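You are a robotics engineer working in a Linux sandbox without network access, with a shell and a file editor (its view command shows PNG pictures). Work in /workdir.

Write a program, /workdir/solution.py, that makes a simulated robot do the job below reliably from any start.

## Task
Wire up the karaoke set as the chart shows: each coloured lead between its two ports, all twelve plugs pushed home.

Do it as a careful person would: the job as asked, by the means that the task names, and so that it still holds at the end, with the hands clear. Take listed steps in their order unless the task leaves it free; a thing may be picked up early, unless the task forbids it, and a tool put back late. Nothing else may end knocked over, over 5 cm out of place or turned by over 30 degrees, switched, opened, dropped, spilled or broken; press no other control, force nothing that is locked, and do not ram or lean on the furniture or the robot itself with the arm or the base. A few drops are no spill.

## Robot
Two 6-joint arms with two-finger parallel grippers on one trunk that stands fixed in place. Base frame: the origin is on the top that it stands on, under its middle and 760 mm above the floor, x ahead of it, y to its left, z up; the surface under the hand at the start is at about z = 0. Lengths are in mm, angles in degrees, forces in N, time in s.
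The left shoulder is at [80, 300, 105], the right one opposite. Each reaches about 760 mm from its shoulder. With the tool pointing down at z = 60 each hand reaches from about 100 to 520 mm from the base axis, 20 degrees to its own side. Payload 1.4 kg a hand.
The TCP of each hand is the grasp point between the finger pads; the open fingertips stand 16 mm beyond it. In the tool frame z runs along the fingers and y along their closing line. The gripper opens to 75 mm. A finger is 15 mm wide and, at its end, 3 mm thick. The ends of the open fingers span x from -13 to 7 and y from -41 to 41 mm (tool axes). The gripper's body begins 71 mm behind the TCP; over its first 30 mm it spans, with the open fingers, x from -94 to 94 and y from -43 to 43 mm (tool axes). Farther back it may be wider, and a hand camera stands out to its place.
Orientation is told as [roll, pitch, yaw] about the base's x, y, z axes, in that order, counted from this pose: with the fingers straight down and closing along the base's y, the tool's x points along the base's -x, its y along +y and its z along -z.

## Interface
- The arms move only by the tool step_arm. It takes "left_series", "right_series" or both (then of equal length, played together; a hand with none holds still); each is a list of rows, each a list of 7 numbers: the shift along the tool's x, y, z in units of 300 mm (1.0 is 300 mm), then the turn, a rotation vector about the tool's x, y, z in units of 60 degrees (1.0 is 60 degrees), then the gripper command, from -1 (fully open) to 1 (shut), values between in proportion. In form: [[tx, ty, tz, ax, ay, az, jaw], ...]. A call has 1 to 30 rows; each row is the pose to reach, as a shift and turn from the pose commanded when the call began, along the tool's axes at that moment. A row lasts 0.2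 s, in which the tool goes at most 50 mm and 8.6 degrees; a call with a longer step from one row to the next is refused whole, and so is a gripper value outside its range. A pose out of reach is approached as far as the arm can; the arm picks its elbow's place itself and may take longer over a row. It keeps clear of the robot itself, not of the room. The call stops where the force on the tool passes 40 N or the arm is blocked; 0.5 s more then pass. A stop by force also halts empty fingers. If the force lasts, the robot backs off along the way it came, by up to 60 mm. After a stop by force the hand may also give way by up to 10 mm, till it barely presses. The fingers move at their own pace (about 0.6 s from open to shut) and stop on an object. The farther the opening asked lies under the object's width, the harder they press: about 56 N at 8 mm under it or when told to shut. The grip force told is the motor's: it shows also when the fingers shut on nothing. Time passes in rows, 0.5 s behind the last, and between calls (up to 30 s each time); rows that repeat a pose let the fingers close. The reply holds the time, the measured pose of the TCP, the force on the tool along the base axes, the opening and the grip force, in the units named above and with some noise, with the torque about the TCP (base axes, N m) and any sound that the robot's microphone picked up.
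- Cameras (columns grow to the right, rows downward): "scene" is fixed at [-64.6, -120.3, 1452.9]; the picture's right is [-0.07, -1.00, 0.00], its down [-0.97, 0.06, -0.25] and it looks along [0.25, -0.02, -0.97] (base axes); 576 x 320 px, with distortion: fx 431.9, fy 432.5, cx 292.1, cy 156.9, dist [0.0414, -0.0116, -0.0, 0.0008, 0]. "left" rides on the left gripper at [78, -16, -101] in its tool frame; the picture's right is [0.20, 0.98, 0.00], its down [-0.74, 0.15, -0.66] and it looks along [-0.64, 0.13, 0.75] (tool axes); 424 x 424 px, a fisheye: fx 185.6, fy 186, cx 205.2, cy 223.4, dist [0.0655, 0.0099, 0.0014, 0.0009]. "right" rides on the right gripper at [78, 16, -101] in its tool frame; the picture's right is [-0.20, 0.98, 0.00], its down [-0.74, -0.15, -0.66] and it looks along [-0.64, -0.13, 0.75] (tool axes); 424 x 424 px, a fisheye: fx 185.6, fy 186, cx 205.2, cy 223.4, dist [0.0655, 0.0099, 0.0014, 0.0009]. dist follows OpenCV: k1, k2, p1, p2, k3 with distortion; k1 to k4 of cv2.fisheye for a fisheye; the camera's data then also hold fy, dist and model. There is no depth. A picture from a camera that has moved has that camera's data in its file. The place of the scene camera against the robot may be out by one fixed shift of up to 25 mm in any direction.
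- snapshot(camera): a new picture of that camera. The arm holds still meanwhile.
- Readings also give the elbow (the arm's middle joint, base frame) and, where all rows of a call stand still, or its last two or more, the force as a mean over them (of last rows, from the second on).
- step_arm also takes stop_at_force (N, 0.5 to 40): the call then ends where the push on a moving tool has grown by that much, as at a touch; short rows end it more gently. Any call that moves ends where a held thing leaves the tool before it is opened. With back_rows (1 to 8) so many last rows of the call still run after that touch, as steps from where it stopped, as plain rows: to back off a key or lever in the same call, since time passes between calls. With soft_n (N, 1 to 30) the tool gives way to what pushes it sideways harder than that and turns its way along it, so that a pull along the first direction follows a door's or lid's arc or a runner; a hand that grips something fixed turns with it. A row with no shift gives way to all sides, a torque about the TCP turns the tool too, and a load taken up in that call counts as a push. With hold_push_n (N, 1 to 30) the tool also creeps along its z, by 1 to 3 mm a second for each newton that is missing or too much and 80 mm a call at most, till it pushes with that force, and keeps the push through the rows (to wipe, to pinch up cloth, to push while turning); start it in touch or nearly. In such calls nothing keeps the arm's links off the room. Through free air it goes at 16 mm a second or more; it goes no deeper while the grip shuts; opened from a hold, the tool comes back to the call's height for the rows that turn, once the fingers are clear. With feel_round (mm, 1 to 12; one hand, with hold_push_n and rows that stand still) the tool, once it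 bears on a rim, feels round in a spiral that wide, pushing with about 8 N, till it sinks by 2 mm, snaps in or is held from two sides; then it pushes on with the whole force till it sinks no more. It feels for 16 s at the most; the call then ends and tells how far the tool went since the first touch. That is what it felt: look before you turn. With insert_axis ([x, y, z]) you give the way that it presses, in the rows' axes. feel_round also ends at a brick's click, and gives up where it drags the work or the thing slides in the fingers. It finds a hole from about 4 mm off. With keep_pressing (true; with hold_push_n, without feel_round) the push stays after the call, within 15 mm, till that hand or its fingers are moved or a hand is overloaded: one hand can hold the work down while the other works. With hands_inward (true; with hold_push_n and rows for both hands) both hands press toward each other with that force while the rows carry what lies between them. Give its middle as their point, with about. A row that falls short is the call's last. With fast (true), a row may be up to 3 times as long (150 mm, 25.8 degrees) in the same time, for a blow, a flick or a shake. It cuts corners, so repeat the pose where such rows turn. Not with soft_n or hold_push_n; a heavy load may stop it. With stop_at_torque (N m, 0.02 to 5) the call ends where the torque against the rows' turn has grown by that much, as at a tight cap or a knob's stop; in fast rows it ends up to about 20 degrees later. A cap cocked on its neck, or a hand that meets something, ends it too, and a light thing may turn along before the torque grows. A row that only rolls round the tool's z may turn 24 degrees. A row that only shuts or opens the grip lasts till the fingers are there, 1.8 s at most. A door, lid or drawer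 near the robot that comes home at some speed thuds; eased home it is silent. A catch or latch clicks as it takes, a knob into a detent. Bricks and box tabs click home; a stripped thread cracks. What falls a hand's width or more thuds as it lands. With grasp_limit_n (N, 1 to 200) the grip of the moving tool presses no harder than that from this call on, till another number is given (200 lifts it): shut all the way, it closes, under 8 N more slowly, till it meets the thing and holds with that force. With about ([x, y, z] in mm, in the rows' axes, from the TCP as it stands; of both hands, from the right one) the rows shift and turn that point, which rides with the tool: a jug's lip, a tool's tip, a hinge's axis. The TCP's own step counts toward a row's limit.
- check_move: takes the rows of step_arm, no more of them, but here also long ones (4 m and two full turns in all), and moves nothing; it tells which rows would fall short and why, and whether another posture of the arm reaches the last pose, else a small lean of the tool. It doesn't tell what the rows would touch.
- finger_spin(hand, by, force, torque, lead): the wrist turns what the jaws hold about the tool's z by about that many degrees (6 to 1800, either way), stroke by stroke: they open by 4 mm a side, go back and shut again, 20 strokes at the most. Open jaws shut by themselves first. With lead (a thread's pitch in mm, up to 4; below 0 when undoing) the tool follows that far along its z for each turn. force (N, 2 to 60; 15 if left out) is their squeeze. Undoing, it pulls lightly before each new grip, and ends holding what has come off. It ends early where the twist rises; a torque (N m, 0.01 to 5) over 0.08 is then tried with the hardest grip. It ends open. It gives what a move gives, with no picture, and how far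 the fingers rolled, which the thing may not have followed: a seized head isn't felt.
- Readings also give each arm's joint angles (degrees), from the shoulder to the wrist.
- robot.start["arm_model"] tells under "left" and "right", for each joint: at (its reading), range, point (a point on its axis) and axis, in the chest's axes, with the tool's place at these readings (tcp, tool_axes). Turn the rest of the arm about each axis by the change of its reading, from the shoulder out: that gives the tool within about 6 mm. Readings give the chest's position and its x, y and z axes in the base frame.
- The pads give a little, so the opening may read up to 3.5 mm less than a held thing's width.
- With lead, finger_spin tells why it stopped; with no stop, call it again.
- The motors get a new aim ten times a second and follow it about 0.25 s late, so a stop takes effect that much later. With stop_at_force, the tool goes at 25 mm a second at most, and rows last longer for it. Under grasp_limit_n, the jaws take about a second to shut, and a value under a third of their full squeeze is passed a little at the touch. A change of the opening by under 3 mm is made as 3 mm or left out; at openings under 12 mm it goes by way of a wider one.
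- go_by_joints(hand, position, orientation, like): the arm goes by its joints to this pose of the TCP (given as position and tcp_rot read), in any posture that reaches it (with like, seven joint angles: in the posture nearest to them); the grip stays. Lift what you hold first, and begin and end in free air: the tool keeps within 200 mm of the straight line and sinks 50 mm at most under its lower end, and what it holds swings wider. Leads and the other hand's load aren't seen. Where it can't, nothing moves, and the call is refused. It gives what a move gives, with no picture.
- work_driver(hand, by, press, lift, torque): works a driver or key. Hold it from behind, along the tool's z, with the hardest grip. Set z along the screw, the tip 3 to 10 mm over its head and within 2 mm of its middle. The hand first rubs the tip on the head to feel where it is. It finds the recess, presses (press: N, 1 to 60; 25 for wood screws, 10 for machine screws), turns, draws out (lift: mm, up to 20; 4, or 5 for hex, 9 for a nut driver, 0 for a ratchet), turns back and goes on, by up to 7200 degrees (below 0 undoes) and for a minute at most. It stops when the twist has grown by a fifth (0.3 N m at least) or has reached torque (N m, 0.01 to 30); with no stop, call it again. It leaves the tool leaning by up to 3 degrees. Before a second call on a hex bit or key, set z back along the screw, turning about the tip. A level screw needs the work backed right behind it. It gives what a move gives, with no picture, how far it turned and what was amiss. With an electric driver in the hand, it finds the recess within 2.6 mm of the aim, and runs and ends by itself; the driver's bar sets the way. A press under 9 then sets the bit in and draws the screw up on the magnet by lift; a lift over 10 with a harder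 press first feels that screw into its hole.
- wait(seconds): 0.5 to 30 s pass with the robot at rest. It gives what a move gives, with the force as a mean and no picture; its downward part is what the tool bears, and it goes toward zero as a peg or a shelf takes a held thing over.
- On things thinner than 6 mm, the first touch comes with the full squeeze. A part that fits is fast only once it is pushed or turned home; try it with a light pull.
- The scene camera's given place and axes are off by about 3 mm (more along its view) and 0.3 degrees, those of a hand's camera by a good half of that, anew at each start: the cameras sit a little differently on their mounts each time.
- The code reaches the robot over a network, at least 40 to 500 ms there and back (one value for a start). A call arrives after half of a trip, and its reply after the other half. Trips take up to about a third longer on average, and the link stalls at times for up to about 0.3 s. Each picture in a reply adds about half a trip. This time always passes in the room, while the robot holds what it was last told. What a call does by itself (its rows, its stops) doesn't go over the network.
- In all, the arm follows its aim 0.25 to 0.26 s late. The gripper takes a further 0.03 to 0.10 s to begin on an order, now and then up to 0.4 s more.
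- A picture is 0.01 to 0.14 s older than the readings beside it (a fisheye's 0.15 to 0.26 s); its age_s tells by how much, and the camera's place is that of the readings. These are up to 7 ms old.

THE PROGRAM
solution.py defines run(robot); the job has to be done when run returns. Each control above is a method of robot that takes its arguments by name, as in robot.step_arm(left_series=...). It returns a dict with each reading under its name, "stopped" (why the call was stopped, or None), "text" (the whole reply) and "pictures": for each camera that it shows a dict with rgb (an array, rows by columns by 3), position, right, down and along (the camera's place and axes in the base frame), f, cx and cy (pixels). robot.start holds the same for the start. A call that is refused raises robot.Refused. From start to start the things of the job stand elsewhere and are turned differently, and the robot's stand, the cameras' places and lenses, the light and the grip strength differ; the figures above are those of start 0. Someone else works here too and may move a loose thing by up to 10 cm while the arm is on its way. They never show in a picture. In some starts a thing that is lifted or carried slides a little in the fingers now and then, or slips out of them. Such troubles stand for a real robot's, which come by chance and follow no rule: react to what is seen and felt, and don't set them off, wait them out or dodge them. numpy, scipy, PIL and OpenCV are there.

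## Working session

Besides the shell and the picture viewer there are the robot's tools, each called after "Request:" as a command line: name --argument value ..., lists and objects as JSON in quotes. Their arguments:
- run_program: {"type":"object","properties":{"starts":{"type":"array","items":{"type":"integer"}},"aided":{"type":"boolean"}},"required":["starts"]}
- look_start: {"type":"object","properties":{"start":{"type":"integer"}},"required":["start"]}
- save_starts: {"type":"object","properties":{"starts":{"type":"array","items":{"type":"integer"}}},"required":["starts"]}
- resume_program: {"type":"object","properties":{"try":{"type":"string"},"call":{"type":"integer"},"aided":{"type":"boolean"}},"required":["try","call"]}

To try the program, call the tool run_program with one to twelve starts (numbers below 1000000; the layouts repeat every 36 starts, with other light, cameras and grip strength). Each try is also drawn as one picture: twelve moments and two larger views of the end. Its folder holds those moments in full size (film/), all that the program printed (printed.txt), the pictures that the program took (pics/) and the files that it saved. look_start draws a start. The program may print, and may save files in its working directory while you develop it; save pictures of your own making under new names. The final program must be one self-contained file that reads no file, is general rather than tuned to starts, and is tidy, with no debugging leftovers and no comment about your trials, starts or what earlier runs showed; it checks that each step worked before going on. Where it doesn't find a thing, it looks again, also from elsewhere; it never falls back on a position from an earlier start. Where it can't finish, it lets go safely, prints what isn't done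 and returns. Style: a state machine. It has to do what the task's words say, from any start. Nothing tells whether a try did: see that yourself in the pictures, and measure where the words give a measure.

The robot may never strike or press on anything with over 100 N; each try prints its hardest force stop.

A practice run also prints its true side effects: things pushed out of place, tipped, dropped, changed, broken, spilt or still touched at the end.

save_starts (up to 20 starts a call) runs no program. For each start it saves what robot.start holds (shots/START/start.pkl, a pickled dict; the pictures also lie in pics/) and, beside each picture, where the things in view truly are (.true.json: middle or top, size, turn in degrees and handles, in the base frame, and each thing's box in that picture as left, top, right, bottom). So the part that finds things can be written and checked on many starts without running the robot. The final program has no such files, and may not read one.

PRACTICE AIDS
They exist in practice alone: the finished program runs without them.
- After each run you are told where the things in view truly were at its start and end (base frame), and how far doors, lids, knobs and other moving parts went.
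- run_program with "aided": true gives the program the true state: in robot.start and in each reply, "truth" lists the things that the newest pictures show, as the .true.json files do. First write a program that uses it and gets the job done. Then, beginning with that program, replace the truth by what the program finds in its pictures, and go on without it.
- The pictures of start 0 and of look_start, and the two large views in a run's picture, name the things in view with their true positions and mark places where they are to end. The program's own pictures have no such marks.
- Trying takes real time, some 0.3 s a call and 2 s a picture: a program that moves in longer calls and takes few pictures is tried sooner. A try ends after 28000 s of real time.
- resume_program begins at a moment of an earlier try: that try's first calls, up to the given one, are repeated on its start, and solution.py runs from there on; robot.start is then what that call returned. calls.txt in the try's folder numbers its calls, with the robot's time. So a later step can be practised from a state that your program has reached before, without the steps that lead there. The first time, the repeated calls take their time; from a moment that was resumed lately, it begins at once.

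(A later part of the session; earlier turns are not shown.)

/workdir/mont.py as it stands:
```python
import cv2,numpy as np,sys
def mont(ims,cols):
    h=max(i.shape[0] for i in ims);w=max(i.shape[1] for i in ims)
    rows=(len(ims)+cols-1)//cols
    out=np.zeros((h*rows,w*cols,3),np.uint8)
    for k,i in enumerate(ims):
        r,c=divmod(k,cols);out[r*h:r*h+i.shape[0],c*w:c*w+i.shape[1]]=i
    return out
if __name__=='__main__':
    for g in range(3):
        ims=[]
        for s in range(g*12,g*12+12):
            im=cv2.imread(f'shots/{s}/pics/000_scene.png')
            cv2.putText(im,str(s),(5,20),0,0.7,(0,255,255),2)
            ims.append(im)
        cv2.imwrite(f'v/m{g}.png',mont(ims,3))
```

Request:
run_program --starts '[0]' --aided true

```text
start 0: the program ran to its end; ended at 54 s after 52 calls; force stops 0; side effects: kk right tipped; kk right was pushed out of place; kk right is still touched; picture: runs/004_start0/film.png
truly, at the start (base frame, mm): blue lead middle [135.0, 97.0, 3.0]; blue plug middle [253.0, -116.0, 8.0], turned -86.0 degrees; blue plug middle [224.0, 323.0, 8.0], turned -86.0 degrees; yellow lead middle [179.0, 93.0, 3.0]; yellow plug middle [275.0, -81.0, 8.0], turned -88.0 degrees; yellow plug middle [259.0, 274.0, 8.0], turned -88.0 degrees; green lead middle [217.0, 103.0, 3.0]; green plug middle [288.0, -34.0, 8.0], turned -91.0 degrees; green plug middle [294.0, 236.0, 8.0], turned -91.0 degrees; purple lead middle [182.0, -400.0, 4.0]; purple plug middle [265.0, -278.0, 6.0], turned -100.0 degrees; purple plug middle [232.0, -541.0, 7.0], turned -97.0 degrees; red lead middle [201.0, -403.0, 2.0]; red plug middle [282.0, -225.0, 6.0], turned -90.0 degrees; red plug middle [282.0, -580.0, 6.0],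 turned -90.0 degrees; orange lead middle [152.0, -416.0, 3.0]
truly, at the end (base frame, mm): blue lead middle [135.0, 97.0, 3.0]; blue plug middle [253.0, -116.0, 8.0], turned -86.0 degrees; blue plug middle [224.0, 323.0, 8.0], turned -86.0 degrees; yellow lead middle [179.0, 93.0, 3.0]; yellow plug middle [275.0, -81.0, 8.0], turned -88.0 degrees; yellow plug middle [259.0, 274.0, 8.0], turned -88.0 degrees; green lead middle [217.0, 103.0, 3.0]; green plug middle [288.0, -34.0, 8.0], turned -91.0 degrees; green plug middle [294.0, 236.0, 8.0], turned -91.0 degrees; purple lead middle [182.0, -400.0, 4.0]; purple plug middle [265.0, -278.0, 6.0], turned -100.0 degrees; red lead middle [201.0, -403.0, 2.0]; red plug middle [282.0, -225.0, 6.0], turned -90.0 degrees; red plug middle [282.0, -580.0, 6.0], turned -90.0 degrees; orange lead middle [152.0, -416.0, 3.0]; orange plug middle [223.0, -184.0, 8.0], turned -82.0 degrees
] None t 14.5
14 left goto [380 160  60] err [17.2 12.4  4.6] [ 2.2 -3.9  4.6] F [-2.3, 14.3, -2.2] None t 15.7
16 left goto [380  70  60] err [-12.4 -31.   12.2] [-4.1 -1.6 -7.7] F [-3.6, 2.8, -2.6] None t 17.7
17 left goto [380  70  60] err [ 1.5 -9.4  5.4] [-2.4 -0.5 -1.2] F [0.1, -1.4, 0.6] None t 19.0
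19 left goto [400  70  50] err [-3.1 -1.2 -2. ] [0.4 0.7 0.3] F [-5.3, 4.3, -1.7] None t 20.6
20 left goto [400  70  50] err [ 2.5  1.2 -0.6] [ 0.4 -0.   0.1] F [0.8, -1.1, 0.7] None t 21.7
22 left goto [330 160 150] err [ 2.5 -1.4 -1.5] [-0.1 -0.3  0.1] F [1.9, -2.0, 0.4] None t 23.9
23 left goto [330 160 150] err [-1.   0.7  0.8] [-0.1 -0.3  0.1] F [-0.6, -0.7, -0.9] None t 24.9
25 right goto [ 300 -150  120] err [-0.3 -1.7 -2.4] [ 0.  -0.1  0.2] F [-1.5, -3.4, -2.6] None t 27.1
26 right goto [ 300 -150  120] err [ 1.3  1.6 -0.1] [ 0.2 -0.4  0.2] F [-0.3, -1.1, -0.6] None t 28.2
28 right goto [ 310 -150   60] err [-0.4 -1.3  4.9] [-0.2 -0.3 -0.2] F [-0.8, 0.8, 3.1] None t 30.0
29 right goto [ 310 -150   60] err [-0.3 -1.2 -1. ] [-0.2  0.1 -0.3] F [-0.8, 1.1, 1.3] None t 31.1
31 right goto [ 310 -100   60] err [ 0.1 -0.5 -2.3] [0.4 0.3 0.2] F [-1.1, -3.1, -1.6] None t 32.9
32 right goto [ 310 -100   60] err [-0.4  0.5 -1.3] [-0.1  0.1 -0. ] F [-3.5, -3.5, -1.8] None t 33.9
34 right goto [ 310 -200   60] err [2.  2.4 1.7] [-0.5  0.1  0. ] F [-0.2, 2.0, 1.1] None t 35.9
35 right goto [ 310 -200   60] err [-0.2 -1.2 -0.3] [-0.1 -0.2 -0.3] F [2.9, 2.9, 1.8] None t 37.0
37 right goto [ 360 -370   70] err [-10.1   1.9  -1.9] [0.9 1.5 0.2] F [-4.0, 2.4, -1.3] None t 39.4
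38 right goto [ 360 -370   70] err [ 5.8 -2.9  1. ] [-0.5 -1.2 -0.1] F [-4.3, -0.8, -1.2] None t 40.4
40 right goto [ 410 -370   50] err [-7.   0.5  6.1] [0.1 0.6 0. ] F [-8.2, -2.9, 5.1] None t 42.2
41 right goto [ 410 -370   50] err [-7.   0.7  5.8] [ 0.2  1.4 -0. ] F [-12.2, -1.4, 7.9] None t 43.3
43 right goto [ 400 -470   60] err [ 8.1 31.8 -6.5] [ 3.6 -1.   4.5] F [-7.6, 11.9, 4.7] None t 45.3
44 right goto [ 400 -470   60] err [  8.  -15.    4.6] [-2.6 -2.4 -1.5] F [-7.5, 6.3, 2.1] None t 46.5
46 right goto [ 400 -570   60] err [ -4.5 -12.8  -0.8] [-1.6  1.1 -3.2] F [-1.7, 2.4, 0.6] None t 48.6
47 right goto [ 400 -570   60] err [ 0.6 -3.3 -1.1] [ 0.1 -0.1 -0.3] F [-2.7, 1.4, 0.3] None t 49.7
49 right goto [ 420 -570   50] err [-6.   1.2 -0.2] [0.4 0.2 0. ] F [-6.7, 4.3, 0.1] None t 51.3
50 right goto [ 420 -570   50] err [-5.6  1.8  0.6] [ 0.6  1.  -0.7] F [-7.7, 3.6, 1.4] None t 52.4
```

View /workdir/runs/004_start0/film.png

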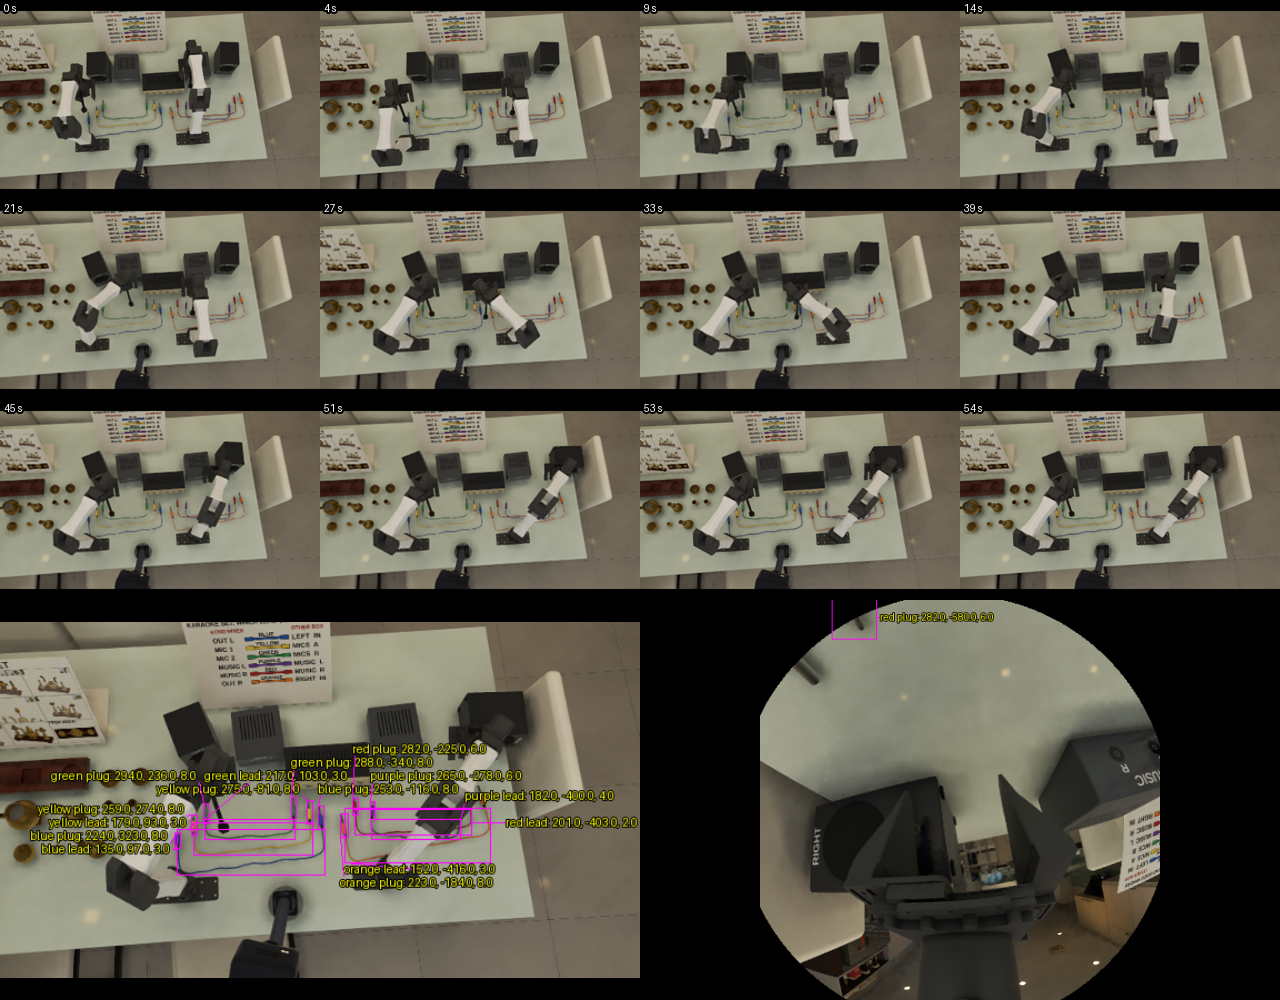

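```bash
cd /workdir; ls runs/004_start0 runs/004_start0/film; ls runs/004_start0/pics | head -70 | tr '\n' ' '; head -70 runs/004_start0/printed.txt | cut -c1-260; head -5 runs/004_start0/calls.txt | cut -c1-300
```

```text
runs/004_start0:
calls.txt
film
film.png
log.pkl
pics
printed.txt
solution.py

runs/004_start0/film:
00_0s.png
01_4s.png
02_9s.png
03_14s.png
04_21s.png
05_27s.png
06_33s.png
07_39s.png
08_45s.png
09_51s.png
10_53s.png
11_54s.png
000_left.json 000_left.png 000_right.json 000_right.png 000_scene.json 000_scene.png 003_scene.json 003_scene.png 006_left.json 006_left.png 010_left.json 010_left.png 013_left.json 013_left.png 017_left.json 017_left.png 020_left.json 020_left.png 024_left.json 024_left.png 027_left.json 027_left.png 031_right.json 031_right.png 034_right.json 034_right.png 038_right.json 038_right.png 041_right.json 041_right.png 045_right.json 045_right.png 048_right.json 048_right.png 052_right.json 052_right.png 055_right.json 055_right.png 059_right.json 059_right.png 060_scene.json 060_scene.png 1 left goto [305 297 160] err [ 0.5 -0.1 -0.4] [-0.1  0.6 -0. ] F [1.9, 0.7, 1.2] None t 1.7
clock: 1.7
left_position: [305.5, 296.9, 159.6]
left_tcp_rot: [-0.1, -29.4, 0.0]
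left_wrist_force: [1.9, 0.7, 1.2]
left_moment: [0.0, 0.08, -0.01]
left_width: 75.0
left_finger_force: 0.0
left_joint angles: [0.7, -22.9, 0.0, 117.0, 56.5, 90.2, 0.6]
left_elbow: [-23.0, 300.9, 348.1]
right_position: [397.5, -295.9, 122.3]
right_tcp_rot: [0.3, 1.2, 0.0]
right_wrist_force: [0.0, 0.3, 0.8]
right_moment: [-0.02, -0.01, 0.01]
right_width: 75.0
right_finger_force: 0.1
right_joint angles: [0.5, 25.9, 0.0, 73.6, 81.8, 89.7, 0.4]
right_elbow: [195.1, -299.1, 343.1]
left joints allow a turn about the tool's z of: [130.0, -120.0]
chest position: [0.0, -0.0, 104.9]
chest axes: [[1.0, 0.0, 0.0], [0.0, 1.0, 0.0], [0.0, 0.0, 1.0]]
dict_keys(['stopped', 'text', 'clock', 'left_position', 'left_tcp_rot', 'left_wrist_force', 'left_moment', 'left_width', 'left_finger_force', 'left_joint angles', 'left_elbow', 'right_position', 'right_tcp_rot', 'right_wrist_force', 'right_moment', 'right_widt
2 right goto [ 305 -297  160] err [-0.9 -0.1  1.3] [ 0.1  0.3 -0.1] F [1.2, 0.1, 1.8] None t 3.6
taken
dict_keys(['stopped', 'text', 'taken', 'truth', 'pictures'])
4 left goto [350 260 120] err [0.6 2.  2.9] [ 0.1 -0.8  0.4] F [2.6, -1.3, 3.0] None t 5.5
5 left goto [350 260 120] err [-0.2 -1.  -1.9] [ 0.2 -0.  -0.1] F [-2.2, 0.5, -0.9] None t 6.5
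7 left goto [350 260  60] err [0.6 0.4 1.3] [ 0.2 -0.  -0.1] F [1.5, -1.0, 3.2] None t 8.3
8 left goto [350 260  60] err [-0.5 -0.4 -0.6] [-0.2  0.1 -0.1] F [0.2, -0.1, 1.2] None t 9.4
10 left goto [400 260  50] err [-17.1  -3.5   1. ] [-0.7  2.7 -2.4] F [-10.9, 3.0, 4.9] None t 11.4
11 left goto [400 260  50] err [-12.7  -6.3  -1.4] [-1.   2.5 -2.7] F [-17.8, 0.9, 6.1] None t 12.5
13 left goto [380 160  60] err [ 12.4  41.3 -12.7] [6.1 0.3 8.5] F [-8.2, 7.8, -1.6] None t 14.5
14 left goto [380 160  60] err [17.2 12.4  4.6] [ 2.2 -3.9  4.6] F [-2.3, 14.3, -2.2] None t 15.7
16 left goto [380  70  60] err [-12.4 -31.   12.2] [-4.1 -1.6 -7.7] F [-3.6, 2.8, -2.6] None t 17.7
17 left goto [380  70  60] err [ 1.5 -9.4  5.4] [-2.4 -0.5 -1.2] F [0.1, -1.4, 0.6] None t 19.0
19 left goto [400  70  50] err [-3.1 -1.2 -2. ] [0.4 0.7 0.3] F [-5.3, 4.3, -1.7] None t 20.6
20 left goto [400  70  50] err [ 2.5  1.2 -0.6] [ 0.4 -0.   0.1] F [0.8, -1.1, 0.7] None t 21.7
22 left goto [330 160 150] err [ 2.5 -1.4 -1.5] [-0.1 -0.3  0.1] F [1.9, -2.0, 0.4] None t 23.9
23 left goto [330 160 150] err [-1.   0.7  0.8] [-0.1 -0.3  0.1] F [-0.6, -0.7, -0.9] None t 24.9
25 right goto [ 300 -150  120] err [-0.3 -1.7 -2.4] [ 0.  -0.1  0.2] F [-1.5, -3.4, -2.6] None t 27.1
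26 right goto [ 300 -150  120] err [ 1.3  1.6 -0.1] [ 0.2 -0.4  0.2] F [-0.3, -1.1, -0.6] None t 28.2
28 right goto [ 310 -150   60] err [-0.4 -1.3  4.9] [-0.2 -0.3 -0.2] F [-0.8, 0.8, 3.1] None t 30.0
29 right goto [ 310 -150   60] err [-0.3 -1.2 -1. ] [-0.2  0.1 -0.3] F [-0.8, 1.1, 1.3] None t 31.1
31 right goto [ 310 -100   60] err [ 0.1 -0.5 -2.3] [0.4 0.3 0.2] F [-1.1, -3.1, -1.6] None t 32.9
32 right goto [ 310 -100   60] err [-0.4  0.5 -1.3] [-0.1  0.1 -0. ] F [-3.5, -3.5, -1.8] None t 33.9
34 right goto [ 310 -200   60] err [2.  2.4 1.7] [-0.5  0.1  0. ] F [-0.2, 2.0, 1.1] None t 35.9
35 right goto [ 310 -200   60] err [-0.2 -1.2 -0.3] [-0.1 -0.2 -0.3] F [2.9, 2.9, 1.8] None t 37.0
37 right goto [ 360 -370   70] err [-10.1   1.9  -1.9] [0.9 1.5 0.2] F [-4.0, 2.4, -1.3] None t 39.4
38 right goto [ 360 -370   70] err [ 5.8 -2.9  1. ] [-0.5 -1.2 -0.1] F [-4.3, -0.8, -1.2] None t 40.4
40 right goto [ 410 -370   50] err [-7.   0.5  6.1] [0.1 0.6 0. ] F [-8.2, -2.9, 5.1] None t 42.2
41 right goto [ 410 -370   50] err [-7.   0.7  5.8] [ 0.2  1.4 -0. ] F [-12.2, -1.4, 7.9] None t 43.3
43 right goto [ 400 -470   60] err [ 8.1 31.8 -6.5] [ 3.6 -1.   4.5] F [-7.6, 11.9, 4.7] None t 45.3
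44 right goto [ 400 -470   60] err [  8.  -15.    4.6] [-2.6 -2.4 -1.5] F [-7.5, 6.3, 2.1] None t 46.5
46 right goto [ 400 -570   60] err [ -4.5 -12.8  -0.8] [-1.6  1.1 -3.2] F [-1.7, 2.4, 0.6] None t 48.6
47 right goto [ 400 -570   60] err [ 0.6 -3.3 -1.1] [ 0.1 -0.1 -0.3] F [-2.7, 1.4, 0.3] None t 49.7
49 right goto [ 420 -570   50] err [-6.   1.2 -0.2] [0.4 0.2 0. ] F [-6.7, 4.3, 0.1] None t 51.3
50 right goto [ 420 -570   50] err [-5.6  1.8  0.6] [ 0.6  1.  -0.7] F [-7.7, 3.6, 1.4] None t 52.4
1 1.7 s step_arm
2 3.6 s step_arm
3 3.9 s snapshot
4 5.5 s step_arm
5 6.5 s step_arm
```

```bash
cd /workdir; cat > mm.py <<'E'
import sys,cv2,glob
from mont import mont
# mm.py out cols scale files...
out,cols,s=sys.argv[1],int(sys.argv[2]),float(sys.argv[3])
ims=[]
for f in sys.argv[4:]:
    im=cv2.imread(f)
    if 'scene' not in f and 'film' not in f: im=im[::-1,::-1]
    im=cv2.resize(im,None,fx=s,fy=s,interpolation=cv2.INTER_CUBIC)
    cv2.putText(im,f.split('/')[-1][:-4],(5,20),0,0.6,(0,255,255),1)
    ims.append(im)
cv2.imwrite(out,mont(ims,cols))
E
P=runs/004_start0/pics; python3 mm.py v/a.png 3 1.4 $P/006_left.png $P/010_left.png $P/020_left.png $P/031_right.png $P/034_right.png $P/045_right.png
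```

```text
(no output)
```

View /workdir/v/a.png

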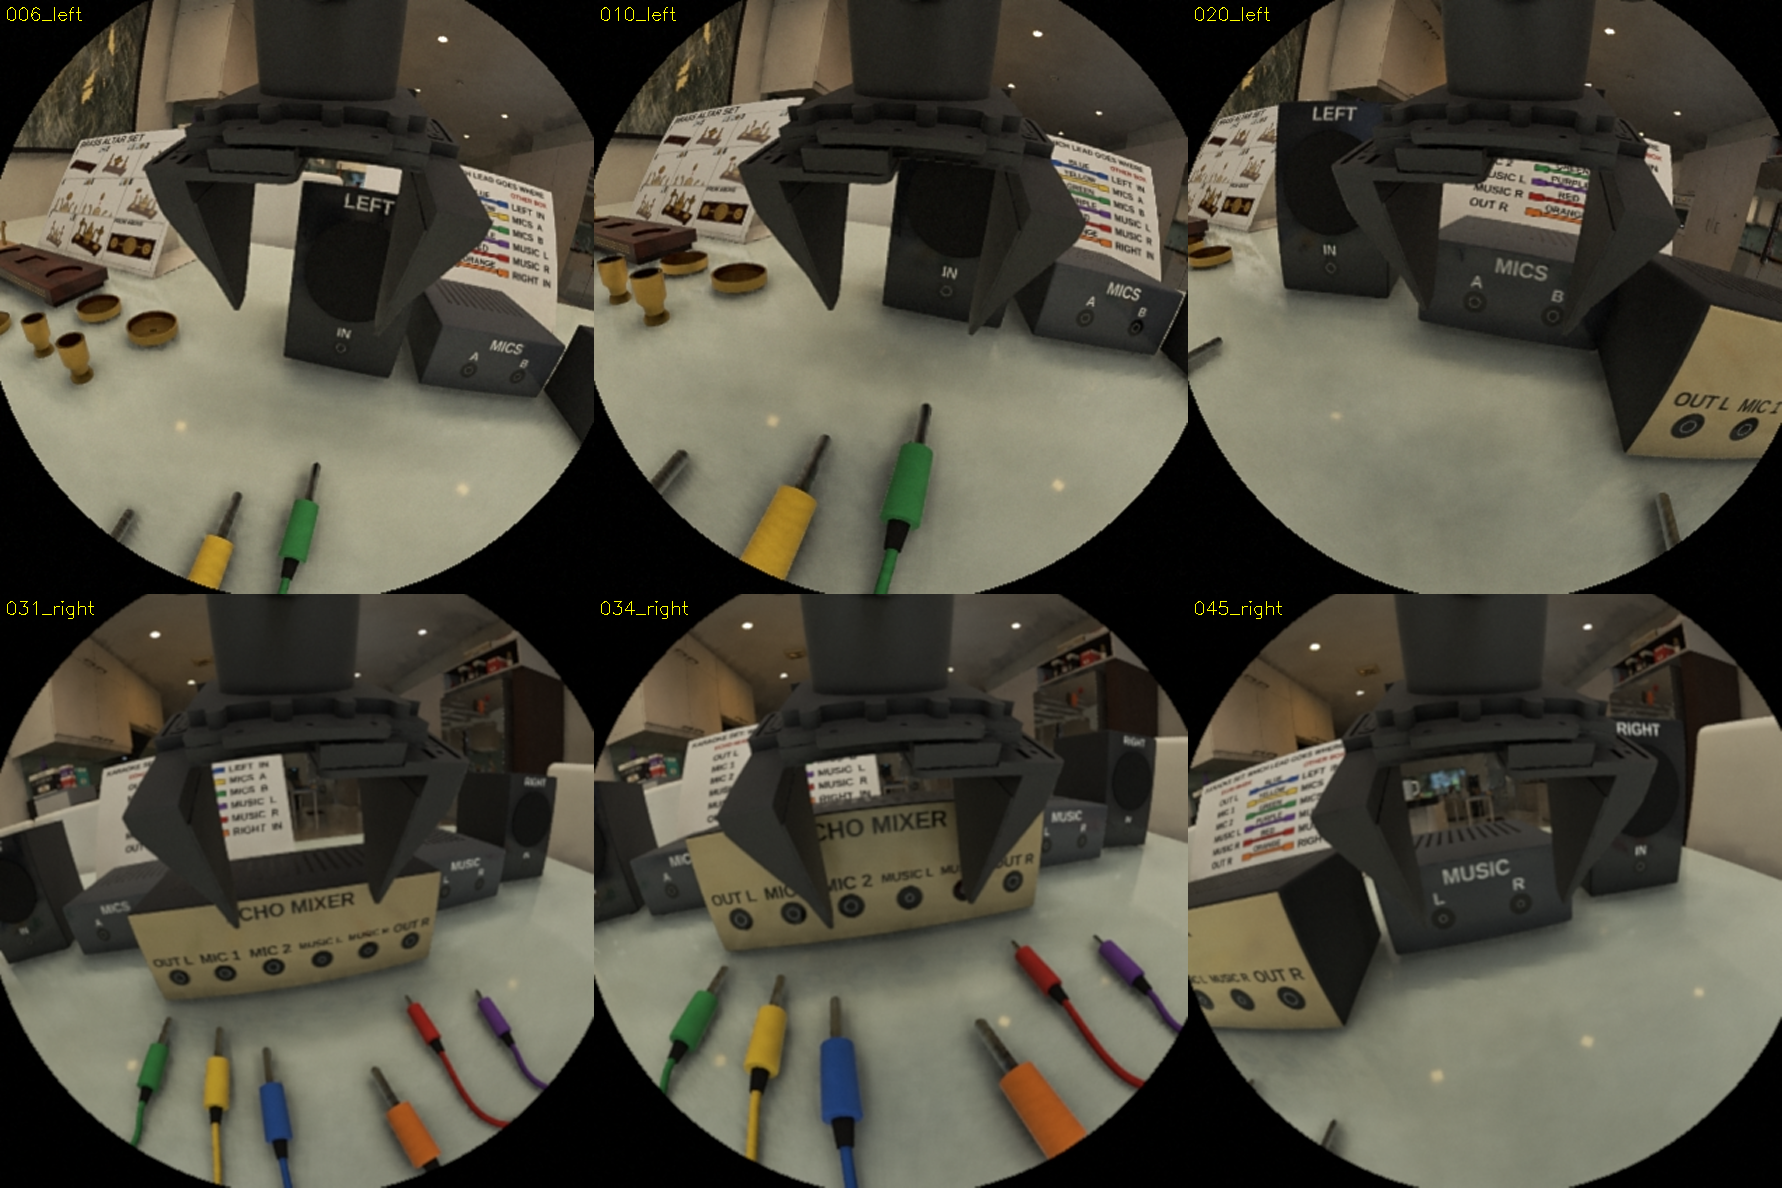

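```bash
cd /workdir; cat > cam.py <<'E'
import numpy as np, cv2, json, pickle
from scipy.spatial.transform import Rotation as Rot
class Cam:
    def __init__(s,p):
        s.p=np.array(p['position'],float)
        R=np.array([p['right'],p['down'],p['along']],float).T
        u,_,vt=np.linalg.svd(R); s.R=u@vt
        s.f=np.array([p['f'],p.get('fy',p['f'])]); s.c=np.array([p['cx'],p['cy']]); s.k=np.array(p['dist'],float); s.fish=p['model']=='fisheye'
        s.rgb=p.get('rgb')
    def projc(s,q):
        if s.fish:
            r=np.hypot(q[...,0],q[...,1])+1e-12; t=np.arctan2(r,q[...,2]); t2=t*t;k=s.k
            d=t*(1+t2*(k[0]+t2*(k[1]+t2*(k[2]+t2*k[3]))))/r
            return q[...,:2]*d[...,None]*s.f+s.c
        x=q[...,0]/q[...,2];y=q[...,1]/q[...,2];r2=x*x+y*y;k=s.k
        g=1+k[0]*r2+k[1]*r2*r2+k[4]*r2**3
        return np.stack([x*g+2*k[2]*x*y+k[3]*(r2+2*x*x),y*g+k[2]*(r2+2*y*y)+2*k[3]*x*y],-1)*s.f+s.c
    def proj(s,P): return s.projc((np.asarray(P,float)-s.p)@s.R)
    def rayc(s,uv):
        m=(np.asarray(uv,float)-s.c)/s.f
        if s.fish:
            d=np.hypot(m[...,0],m[...,1])+1e-12;t=d.copy();k=s.k
            for _ in range(10):
                t2=t*t; t=t-(t*(1+t2*(k[0]+t2*(k[1]+t2*(k[2]+t2*k[3]))))-d)/(1+t2*(3*k[0]+t2*(5*k[1]+t2*(7*k[2]+9*t2*k[3]))))
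            return np.concatenate([m*(np.sin(t)/d)[...,None],np.cos(t)[...,None]],-1)
        x=m.copy()
        for _ in range(10):
            q=np.concatenate([x,np.ones(x.shape[:-1]+(1,))],-1); x=x+m-(s.projc(q)-s.c)/s.f
        q=np.concatenate([x,np.ones(x.shape[:-1]+(1,))],-1); return q/np.linalg.norm(q,axis=-1,keepdims=True)
    def ray(s,uv): return s.rayc(uv)@s.R.T
    def onz(s,uv,z):
        d=s.ray(uv); return s.p+d*((z-s.p[2])/d[...,2])[...,None]
    def warp(s,P,im=None,interp=cv2.INTER_CUBIC):
        uv=s.proj(P).astype(np.float32); return cv2.remap(s.rgb if im is None else im,uv[...,0],uv[...,1],interp)
def load(path):
    p=json.load(open(path+'.json')); p['rgb']=cv2.imread(path+'.png')[...,::-1].copy(); return Cam(p)
E
cat > ortho.py <<'E'
from cam import *
from mont import mont
xs=np.arange(700,50,-2.5);ys=np.arange(800,-750,-2.5)
X,Y=np.meshgrid(xs,ys,indexing='ij');P=np.stack([X,Y,0*X],-1)
for g in range(2):
  ims=[]
  for s in range(g*18,g*18+18):
    c=load(f'shots/{s}/pics/000_scene'); im=c.warp(P)[...,::-1].copy()
    for x in (300,400,500): cv2.line(im,(0,int((700-x)/2.5)),(620,int((700-x)/2.5)),(0,255,255) if x==400 else (255,255,0),1)
    for y in range(-600,800,300): cv2.line(im,(int((800-y)/2.5),230),(int((800-y)/2.5),260),(0,0,255),1)
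    cv2.putText(im,str(s),(5,20),0,0.7,(0,255,255),2); ims.append(im)
  cv2.imwrite(f'v/o{g}.png',mont(ims,3))
E
python3 ortho.py
```

```text
(no output)
```

View /workdir/v/o0.png

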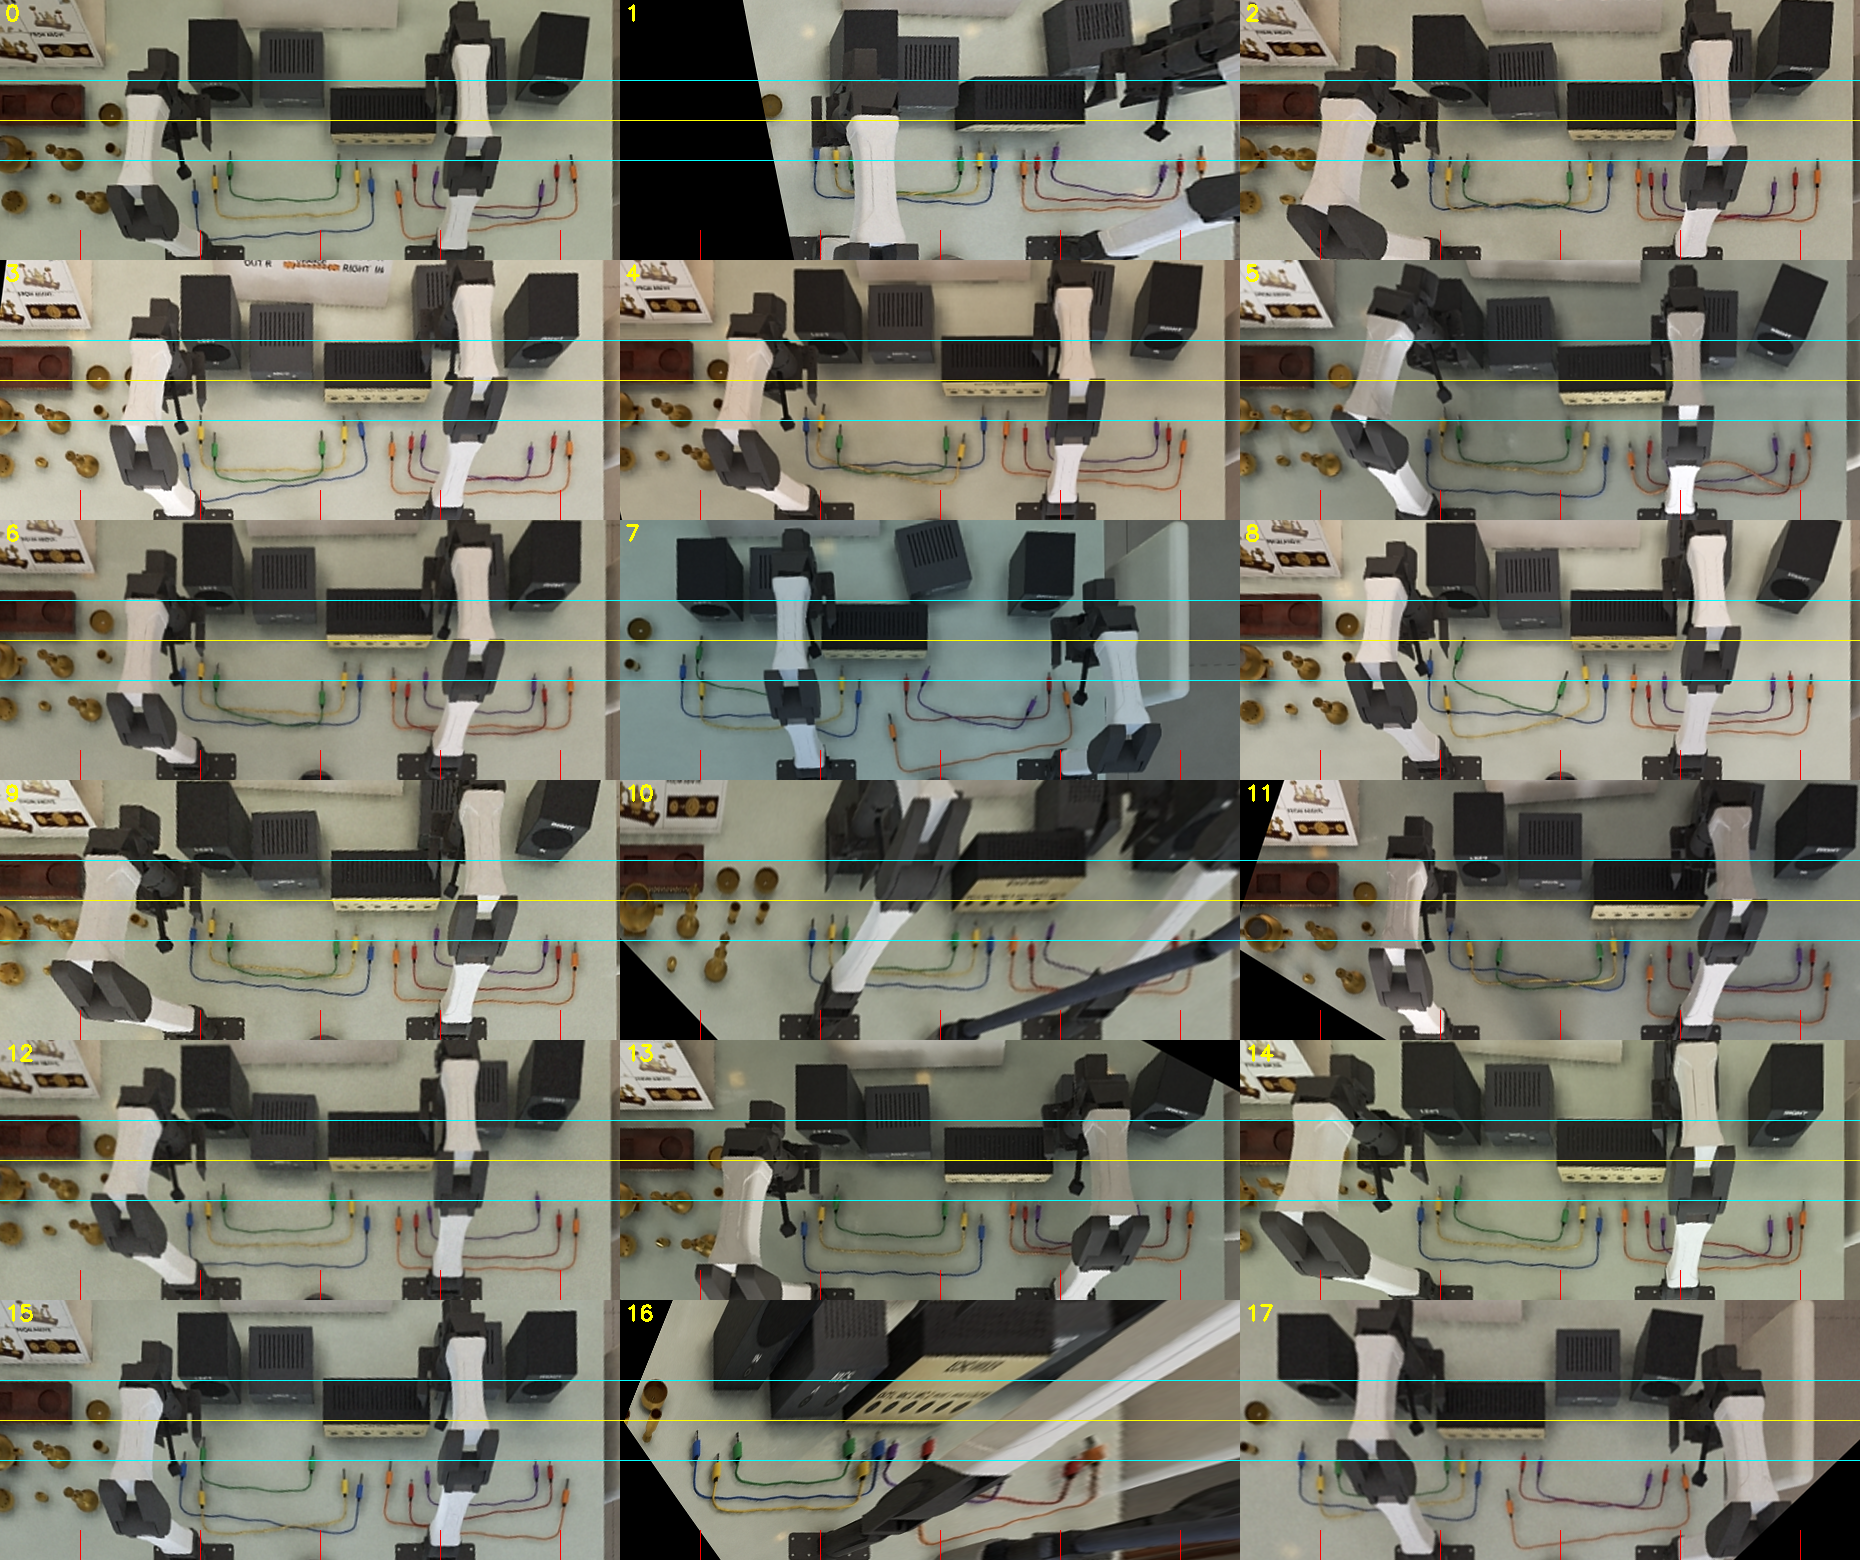

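View /workdir/v/o1.png

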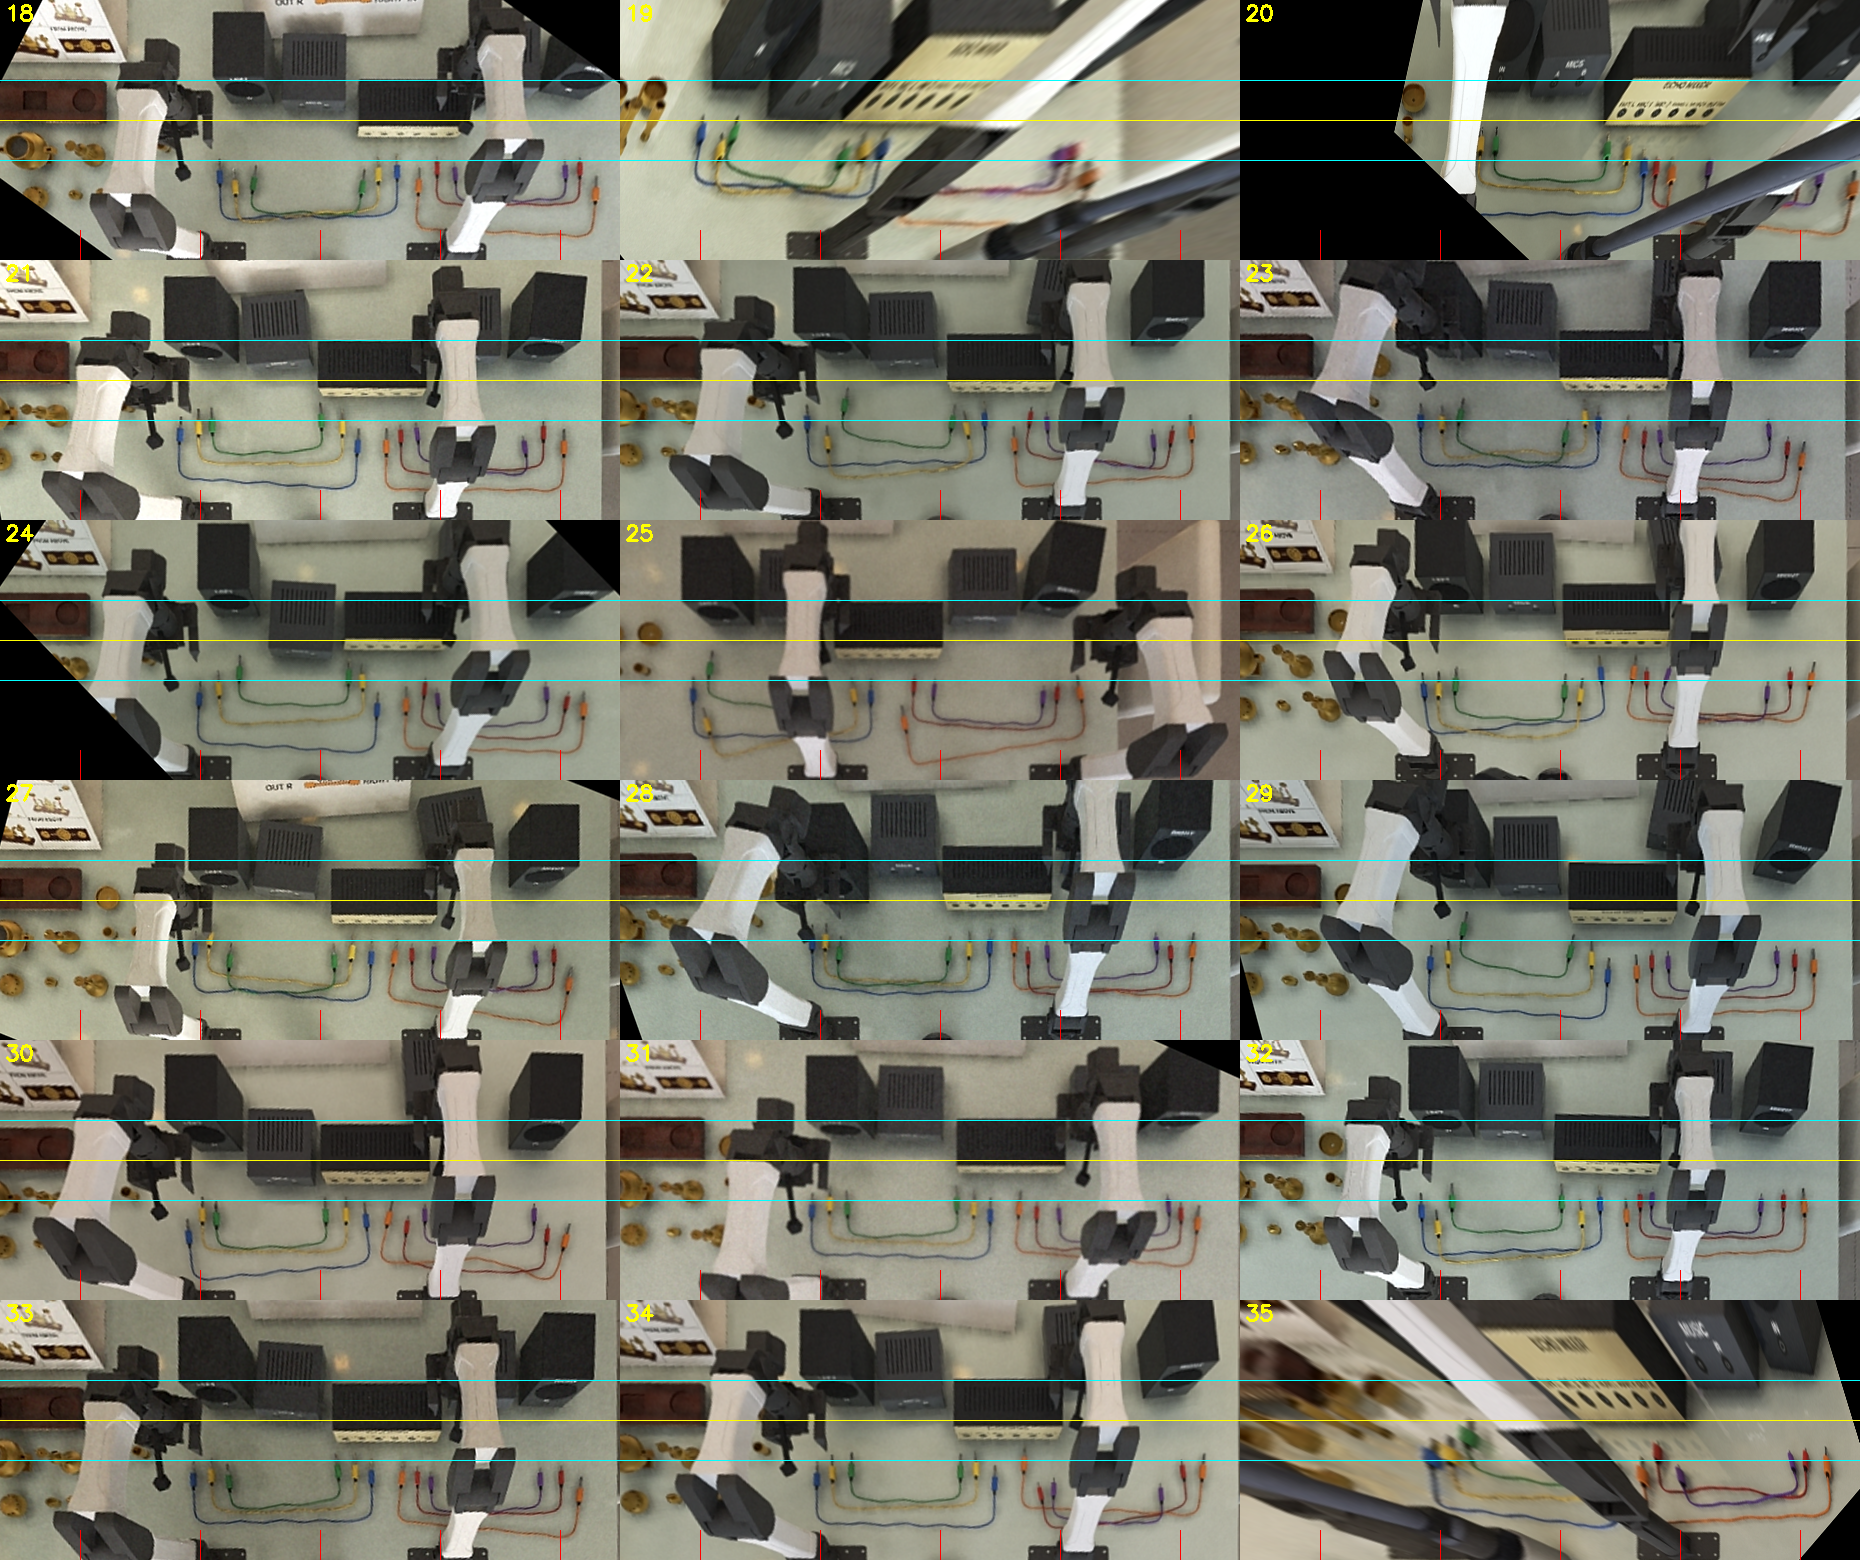

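```bash
cd /workdir; cat > sharp.py <<'E'
from cam import *
for s in range(36):
    r=[]
    for h in ('left','right'):
        c=load(f'shots/{s}/pics/000_{h}'); g=c.rgb.astype(np.float32).mean(2)
        gx=cv2.Sobel(g,cv2.CV_32F,1,0,ksize=1)[100:320,60:360]; 
        g2=cv2.Sobel(cv2.GaussianBlur(g,(0,0),1.5),cv2.CV_32F,1,0,ksize=1)[100:320,60:360]
        t=c.rgb[90:130,100:330].reshape(-1,3)
        n=np.median(np.abs(g-cv2.blur(g,(5,5)))[90:130,100:330])
        r.append(f"{h} sh {np.percentile(abs(gx),99.5)/np.percentile(abs(g2),99.5):.2f} col {np.percentile(t,75,axis=0)} n {n:.2f} c {c.c} f {c.f}")
    print(s,*r)
E
python3 sharp.py | cut -c1-170
```

```text
0 left sh 1.82 col [174. 171. 146.] n 1.04 c [205.2 223.4] f [185.6 186. ] right sh 1.62 col [126. 127. 109.] n 0.57 c [205.2 223.4] f [185.6 186. ]
1 left sh 1.49 col [153. 155. 140.] n 1.67 c [205.2 223.4] f [185.6 186. ] right sh 2.29 col [173. 168. 148.] n 0.65 c [205.2 223.4] f [185.6 186. ]
2 left sh 1.76 col [145. 140. 120.] n 1.64 c [205.2 223.4] f [185.6 186. ] right sh 1.68 col [172. 167. 146.] n 1.31 c [205.2 223.4] f [185.6 186. ]
3 left sh 1.61 col [185. 181. 164.] n 0.76 c [205.2 223.4] f [185.6 186. ] right sh 1.49 col [176. 171. 150.] n 0.85 c [205.2 223.4] f [185.6 186. ]
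4 left sh 1.68 col [137. 131. 111.] n 0.77 c [205.2 223.4] f [185.6 186. ] right sh 2.30 col [152. 142. 115.] n 0.72 c [205.2 223.4] f [185.6 186. ]
5 left sh 1.76 col [107. 112. 101.] n 1.36 c [205.2 223.4] f [185.6 186. ] right sh 2.37 col [139. 141. 127.] n 0.71 c [205.2 223.4] f [185.6 186. ]
6 left sh 2.03 col [163. 167. 149.] n 0.69 c [205.2 223.4] f [185.6 186. ] right sh 1.50 col [128. 144. 134.] n 1.52 c [205.2 223.4] f [185.6 186. ]
7 left sh 1.40 col [114. 120. 105.] n 0.61 c [205.2 223.4] f [185.6 186. ] right sh 1.46 col [147. 160. 152.] n 1.00 c [205.2 223.4] f [185.6 186. ]
8 left sh 1.74 col [161. 164. 157.] n 0.64 c [205.2 223.4] f [185.6 186. ] right sh 1.83 col [150. 152. 139.] n 0.57 c [205.2 223.4] f [185.6 186. ]
9 left sh 1.80 col [176. 172. 145.] n 1.09 c [205.2 223.4] f [185.6 186. ] right sh 2.02 col [223. 228. 205.] n 0.73 c [205.2 223.4] f [185.6 186. ]
10 left sh 1.76 col [148. 149. 132.] n 1.73 c [205.2 223.4] f [185.6 186. ] right sh 1.61 col [136. 137. 121.] n 0.63 c [205.2 223.4] f [185.6 186. ]
11 left sh 1.59 col [128. 129. 115.] n 0.77 c [205.2 223.4] f [185.6 186. ] right sh 1.45 col [119. 120. 107.] n 1.57 c [205.2 223.4] f [185.6 186. ]
12 left sh 1.47 col [154. 157. 142.] n 1.71 c [205.2 223.4] f [185.6 186. ] right sh 2.31 col [167. 164. 144.] n 0.95 c [205.2 223.4] f [185.6 186. ]
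13 left sh 1.96 col [124. 128. 110.] n 1.21 c [205.2 223.4] f [185.6 186. ] right sh 2.38 col [111. 118. 105.] n 1.77 c [205.2 223.4] f [185.6 186. ]
14 left sh 1.67 col [150. 155. 132.] n 1.27 c [205.2 223.4] f [185.6 186. ] right sh 2.14 col [145. 150. 128.] n 0.73 c [205.2 223.4] f [185.6 186. ]
15 left sh 2.05 col [158. 157. 133.] n 0.93 c [205.2 223.4] f [185.6 186. ] right sh 1.82 col [132. 127. 107.] n 0.56 c [205.2 223.4] f [185.6 186. ]
16 left sh 1.93 col [158. 159. 137.] n 0.93 c [205.2 223.4] f [185.6 186. ] right sh 1.66 col [140. 144. 133.] n 1.24 c [205.2 223.4] f [185.6 186. ]
17 left sh 1.64 col [154. 152. 134.] n 0.69 c [205.2 223.4] f [185.6 186. ] right sh 1.66 col [164. 164. 151.] n 1.32 c [205.2 223.4] f [185.6 186. ]
18 left sh 2.15 col [148. 148. 130.] n 0.64 c [205.2 223.4] f [185.6 186. ] right sh 2.02 col [151. 151. 133.] n 1.45 c [205.2 223.4] f [185.6 186. ]
19 left sh 1.43 col [182. 179. 147.] n 1.55 c [205.2 223.4] f [185.6 186. ] right sh 1.68 col [162. 167. 152.] n 1.16 c [205.2 223.4] f [185.6 186. ]
20 left sh 2.18 col [129. 128. 107.] n 1.28 c [205.2 223.4] f [185.6 186. ] right sh 1.85 col [161. 157. 129.] n 1.37 c [205.2 223.4] f [185.6 186. ]
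21 left sh 1.66 col [139. 138. 117.] n 1.48 c [205.2 223.4] f [185.6 186. ] right sh 2.35 col [136. 138. 119.] n 1.39 c [205.2 223.4] f [185.6 186. ]
22 left sh 1.84 col [138. 144. 129.] n 0.71 c [205.2 223.4] f [185.6 186. ] right sh 1.86 col [140. 145. 133.] n 1.35 c [205.2 223.4] f [185.6 186. ]
23 left sh 1.89 col [124. 133. 129.] n 0.79 c [205.2 223.4] f [185.6 186. ] right sh 1.65 col [131. 135. 127.] n 0.56 c [205.2 223.4] f [185.6 186. ]
24 left sh 1.83 col [169. 165. 141.] n 1.15 c [205.2 223.4] f [185.6 186. ] right sh 1.74 col [129. 137. 118.] n 0.77 c [205.2 223.4] f [185.6 186. ]
25 left sh 1.83 col [134. 128. 106.] n 0.63 c [205.2 223.4] f [185.6 186. ] right sh 1.94 col [149. 146. 129.] n 0.87 c [205.2 223.4] f [185.6 186. ]
26 left sh 1.72 col [143. 143. 126.] n 1.71 c [205.2 223.4] f [185.6 186. ] right sh 1.87 col [152. 150. 134.] n 1.53 c [205.2 223.4] f [185.6 186. ]
27 left sh 2.09 col [148. 150. 127.] n 0.64 c [205.2 223.4] f [185.6 186. ] right sh 2.17 col [142. 145. 124.] n 1.99 c [205.2 223.4] f [185.6 186. ]
28 left sh 2.13 col [138. 147. 133.] n 0.77 c [205.2 223.4] f [185.6 186. ] right sh 1.59 col [142. 144. 129.] n 1.72 c [205.2 223.4] f [185.6 186. ]
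29 left sh 2.04 col [157. 152. 133.] n 0.73 c [205.2 223.4] f [185.6 186. ] right sh 1.90 col [128. 128. 112.] n 1.23 c [205.2 223.4] f [185.6 186. ]
30 left sh 1.66 col [148. 145. 125.] n 0.69 c [205.2 223.4] f [185.6 186. ] right sh 2.10 col [170. 171. 148.] n 0.84 c [205.2 223.4] f [185.6 186. ]
31 left sh 1.77 col [157. 161. 146.] n 0.71 c [205.2 223.4] f [185.6 186. ] right sh 2.01 col [135. 139. 124.] n 0.73 c [205.2 223.4] f [185.6 186. ]
32 left sh 2.09 col [161. 163. 145.] n 0.87 c [205.2 223.4] f [185.6 186. ] right sh 2.22 col [124. 129. 118.] n 1.95 c [205.2 223.4] f [185.6 186. ]
33 left sh 1.77 col [132. 131. 115.] n 0.64 c [205.2 223.4] f [185.6 186. ] right sh 1.82 col [147. 150. 136.] n 1.17 c [205.2 223.4] f [185.6 186. ]
34 left sh 2.02 col [131. 135. 119.] n 0.83 c [205.2 223.4] f [185.6 186. ] right sh 2.09 col [145. 147. 131.] n 1.13 c [205.2 223.4] f [185.6 186. ]
35 left sh 1.88 col [152. 153. 131.] n 0.79 c [205.2 223.4] f [185.6 186. ] right sh 1.47 col [143. 142. 123.] n 1.47 c [205.2 223.4] f [185.6 186. ]
```

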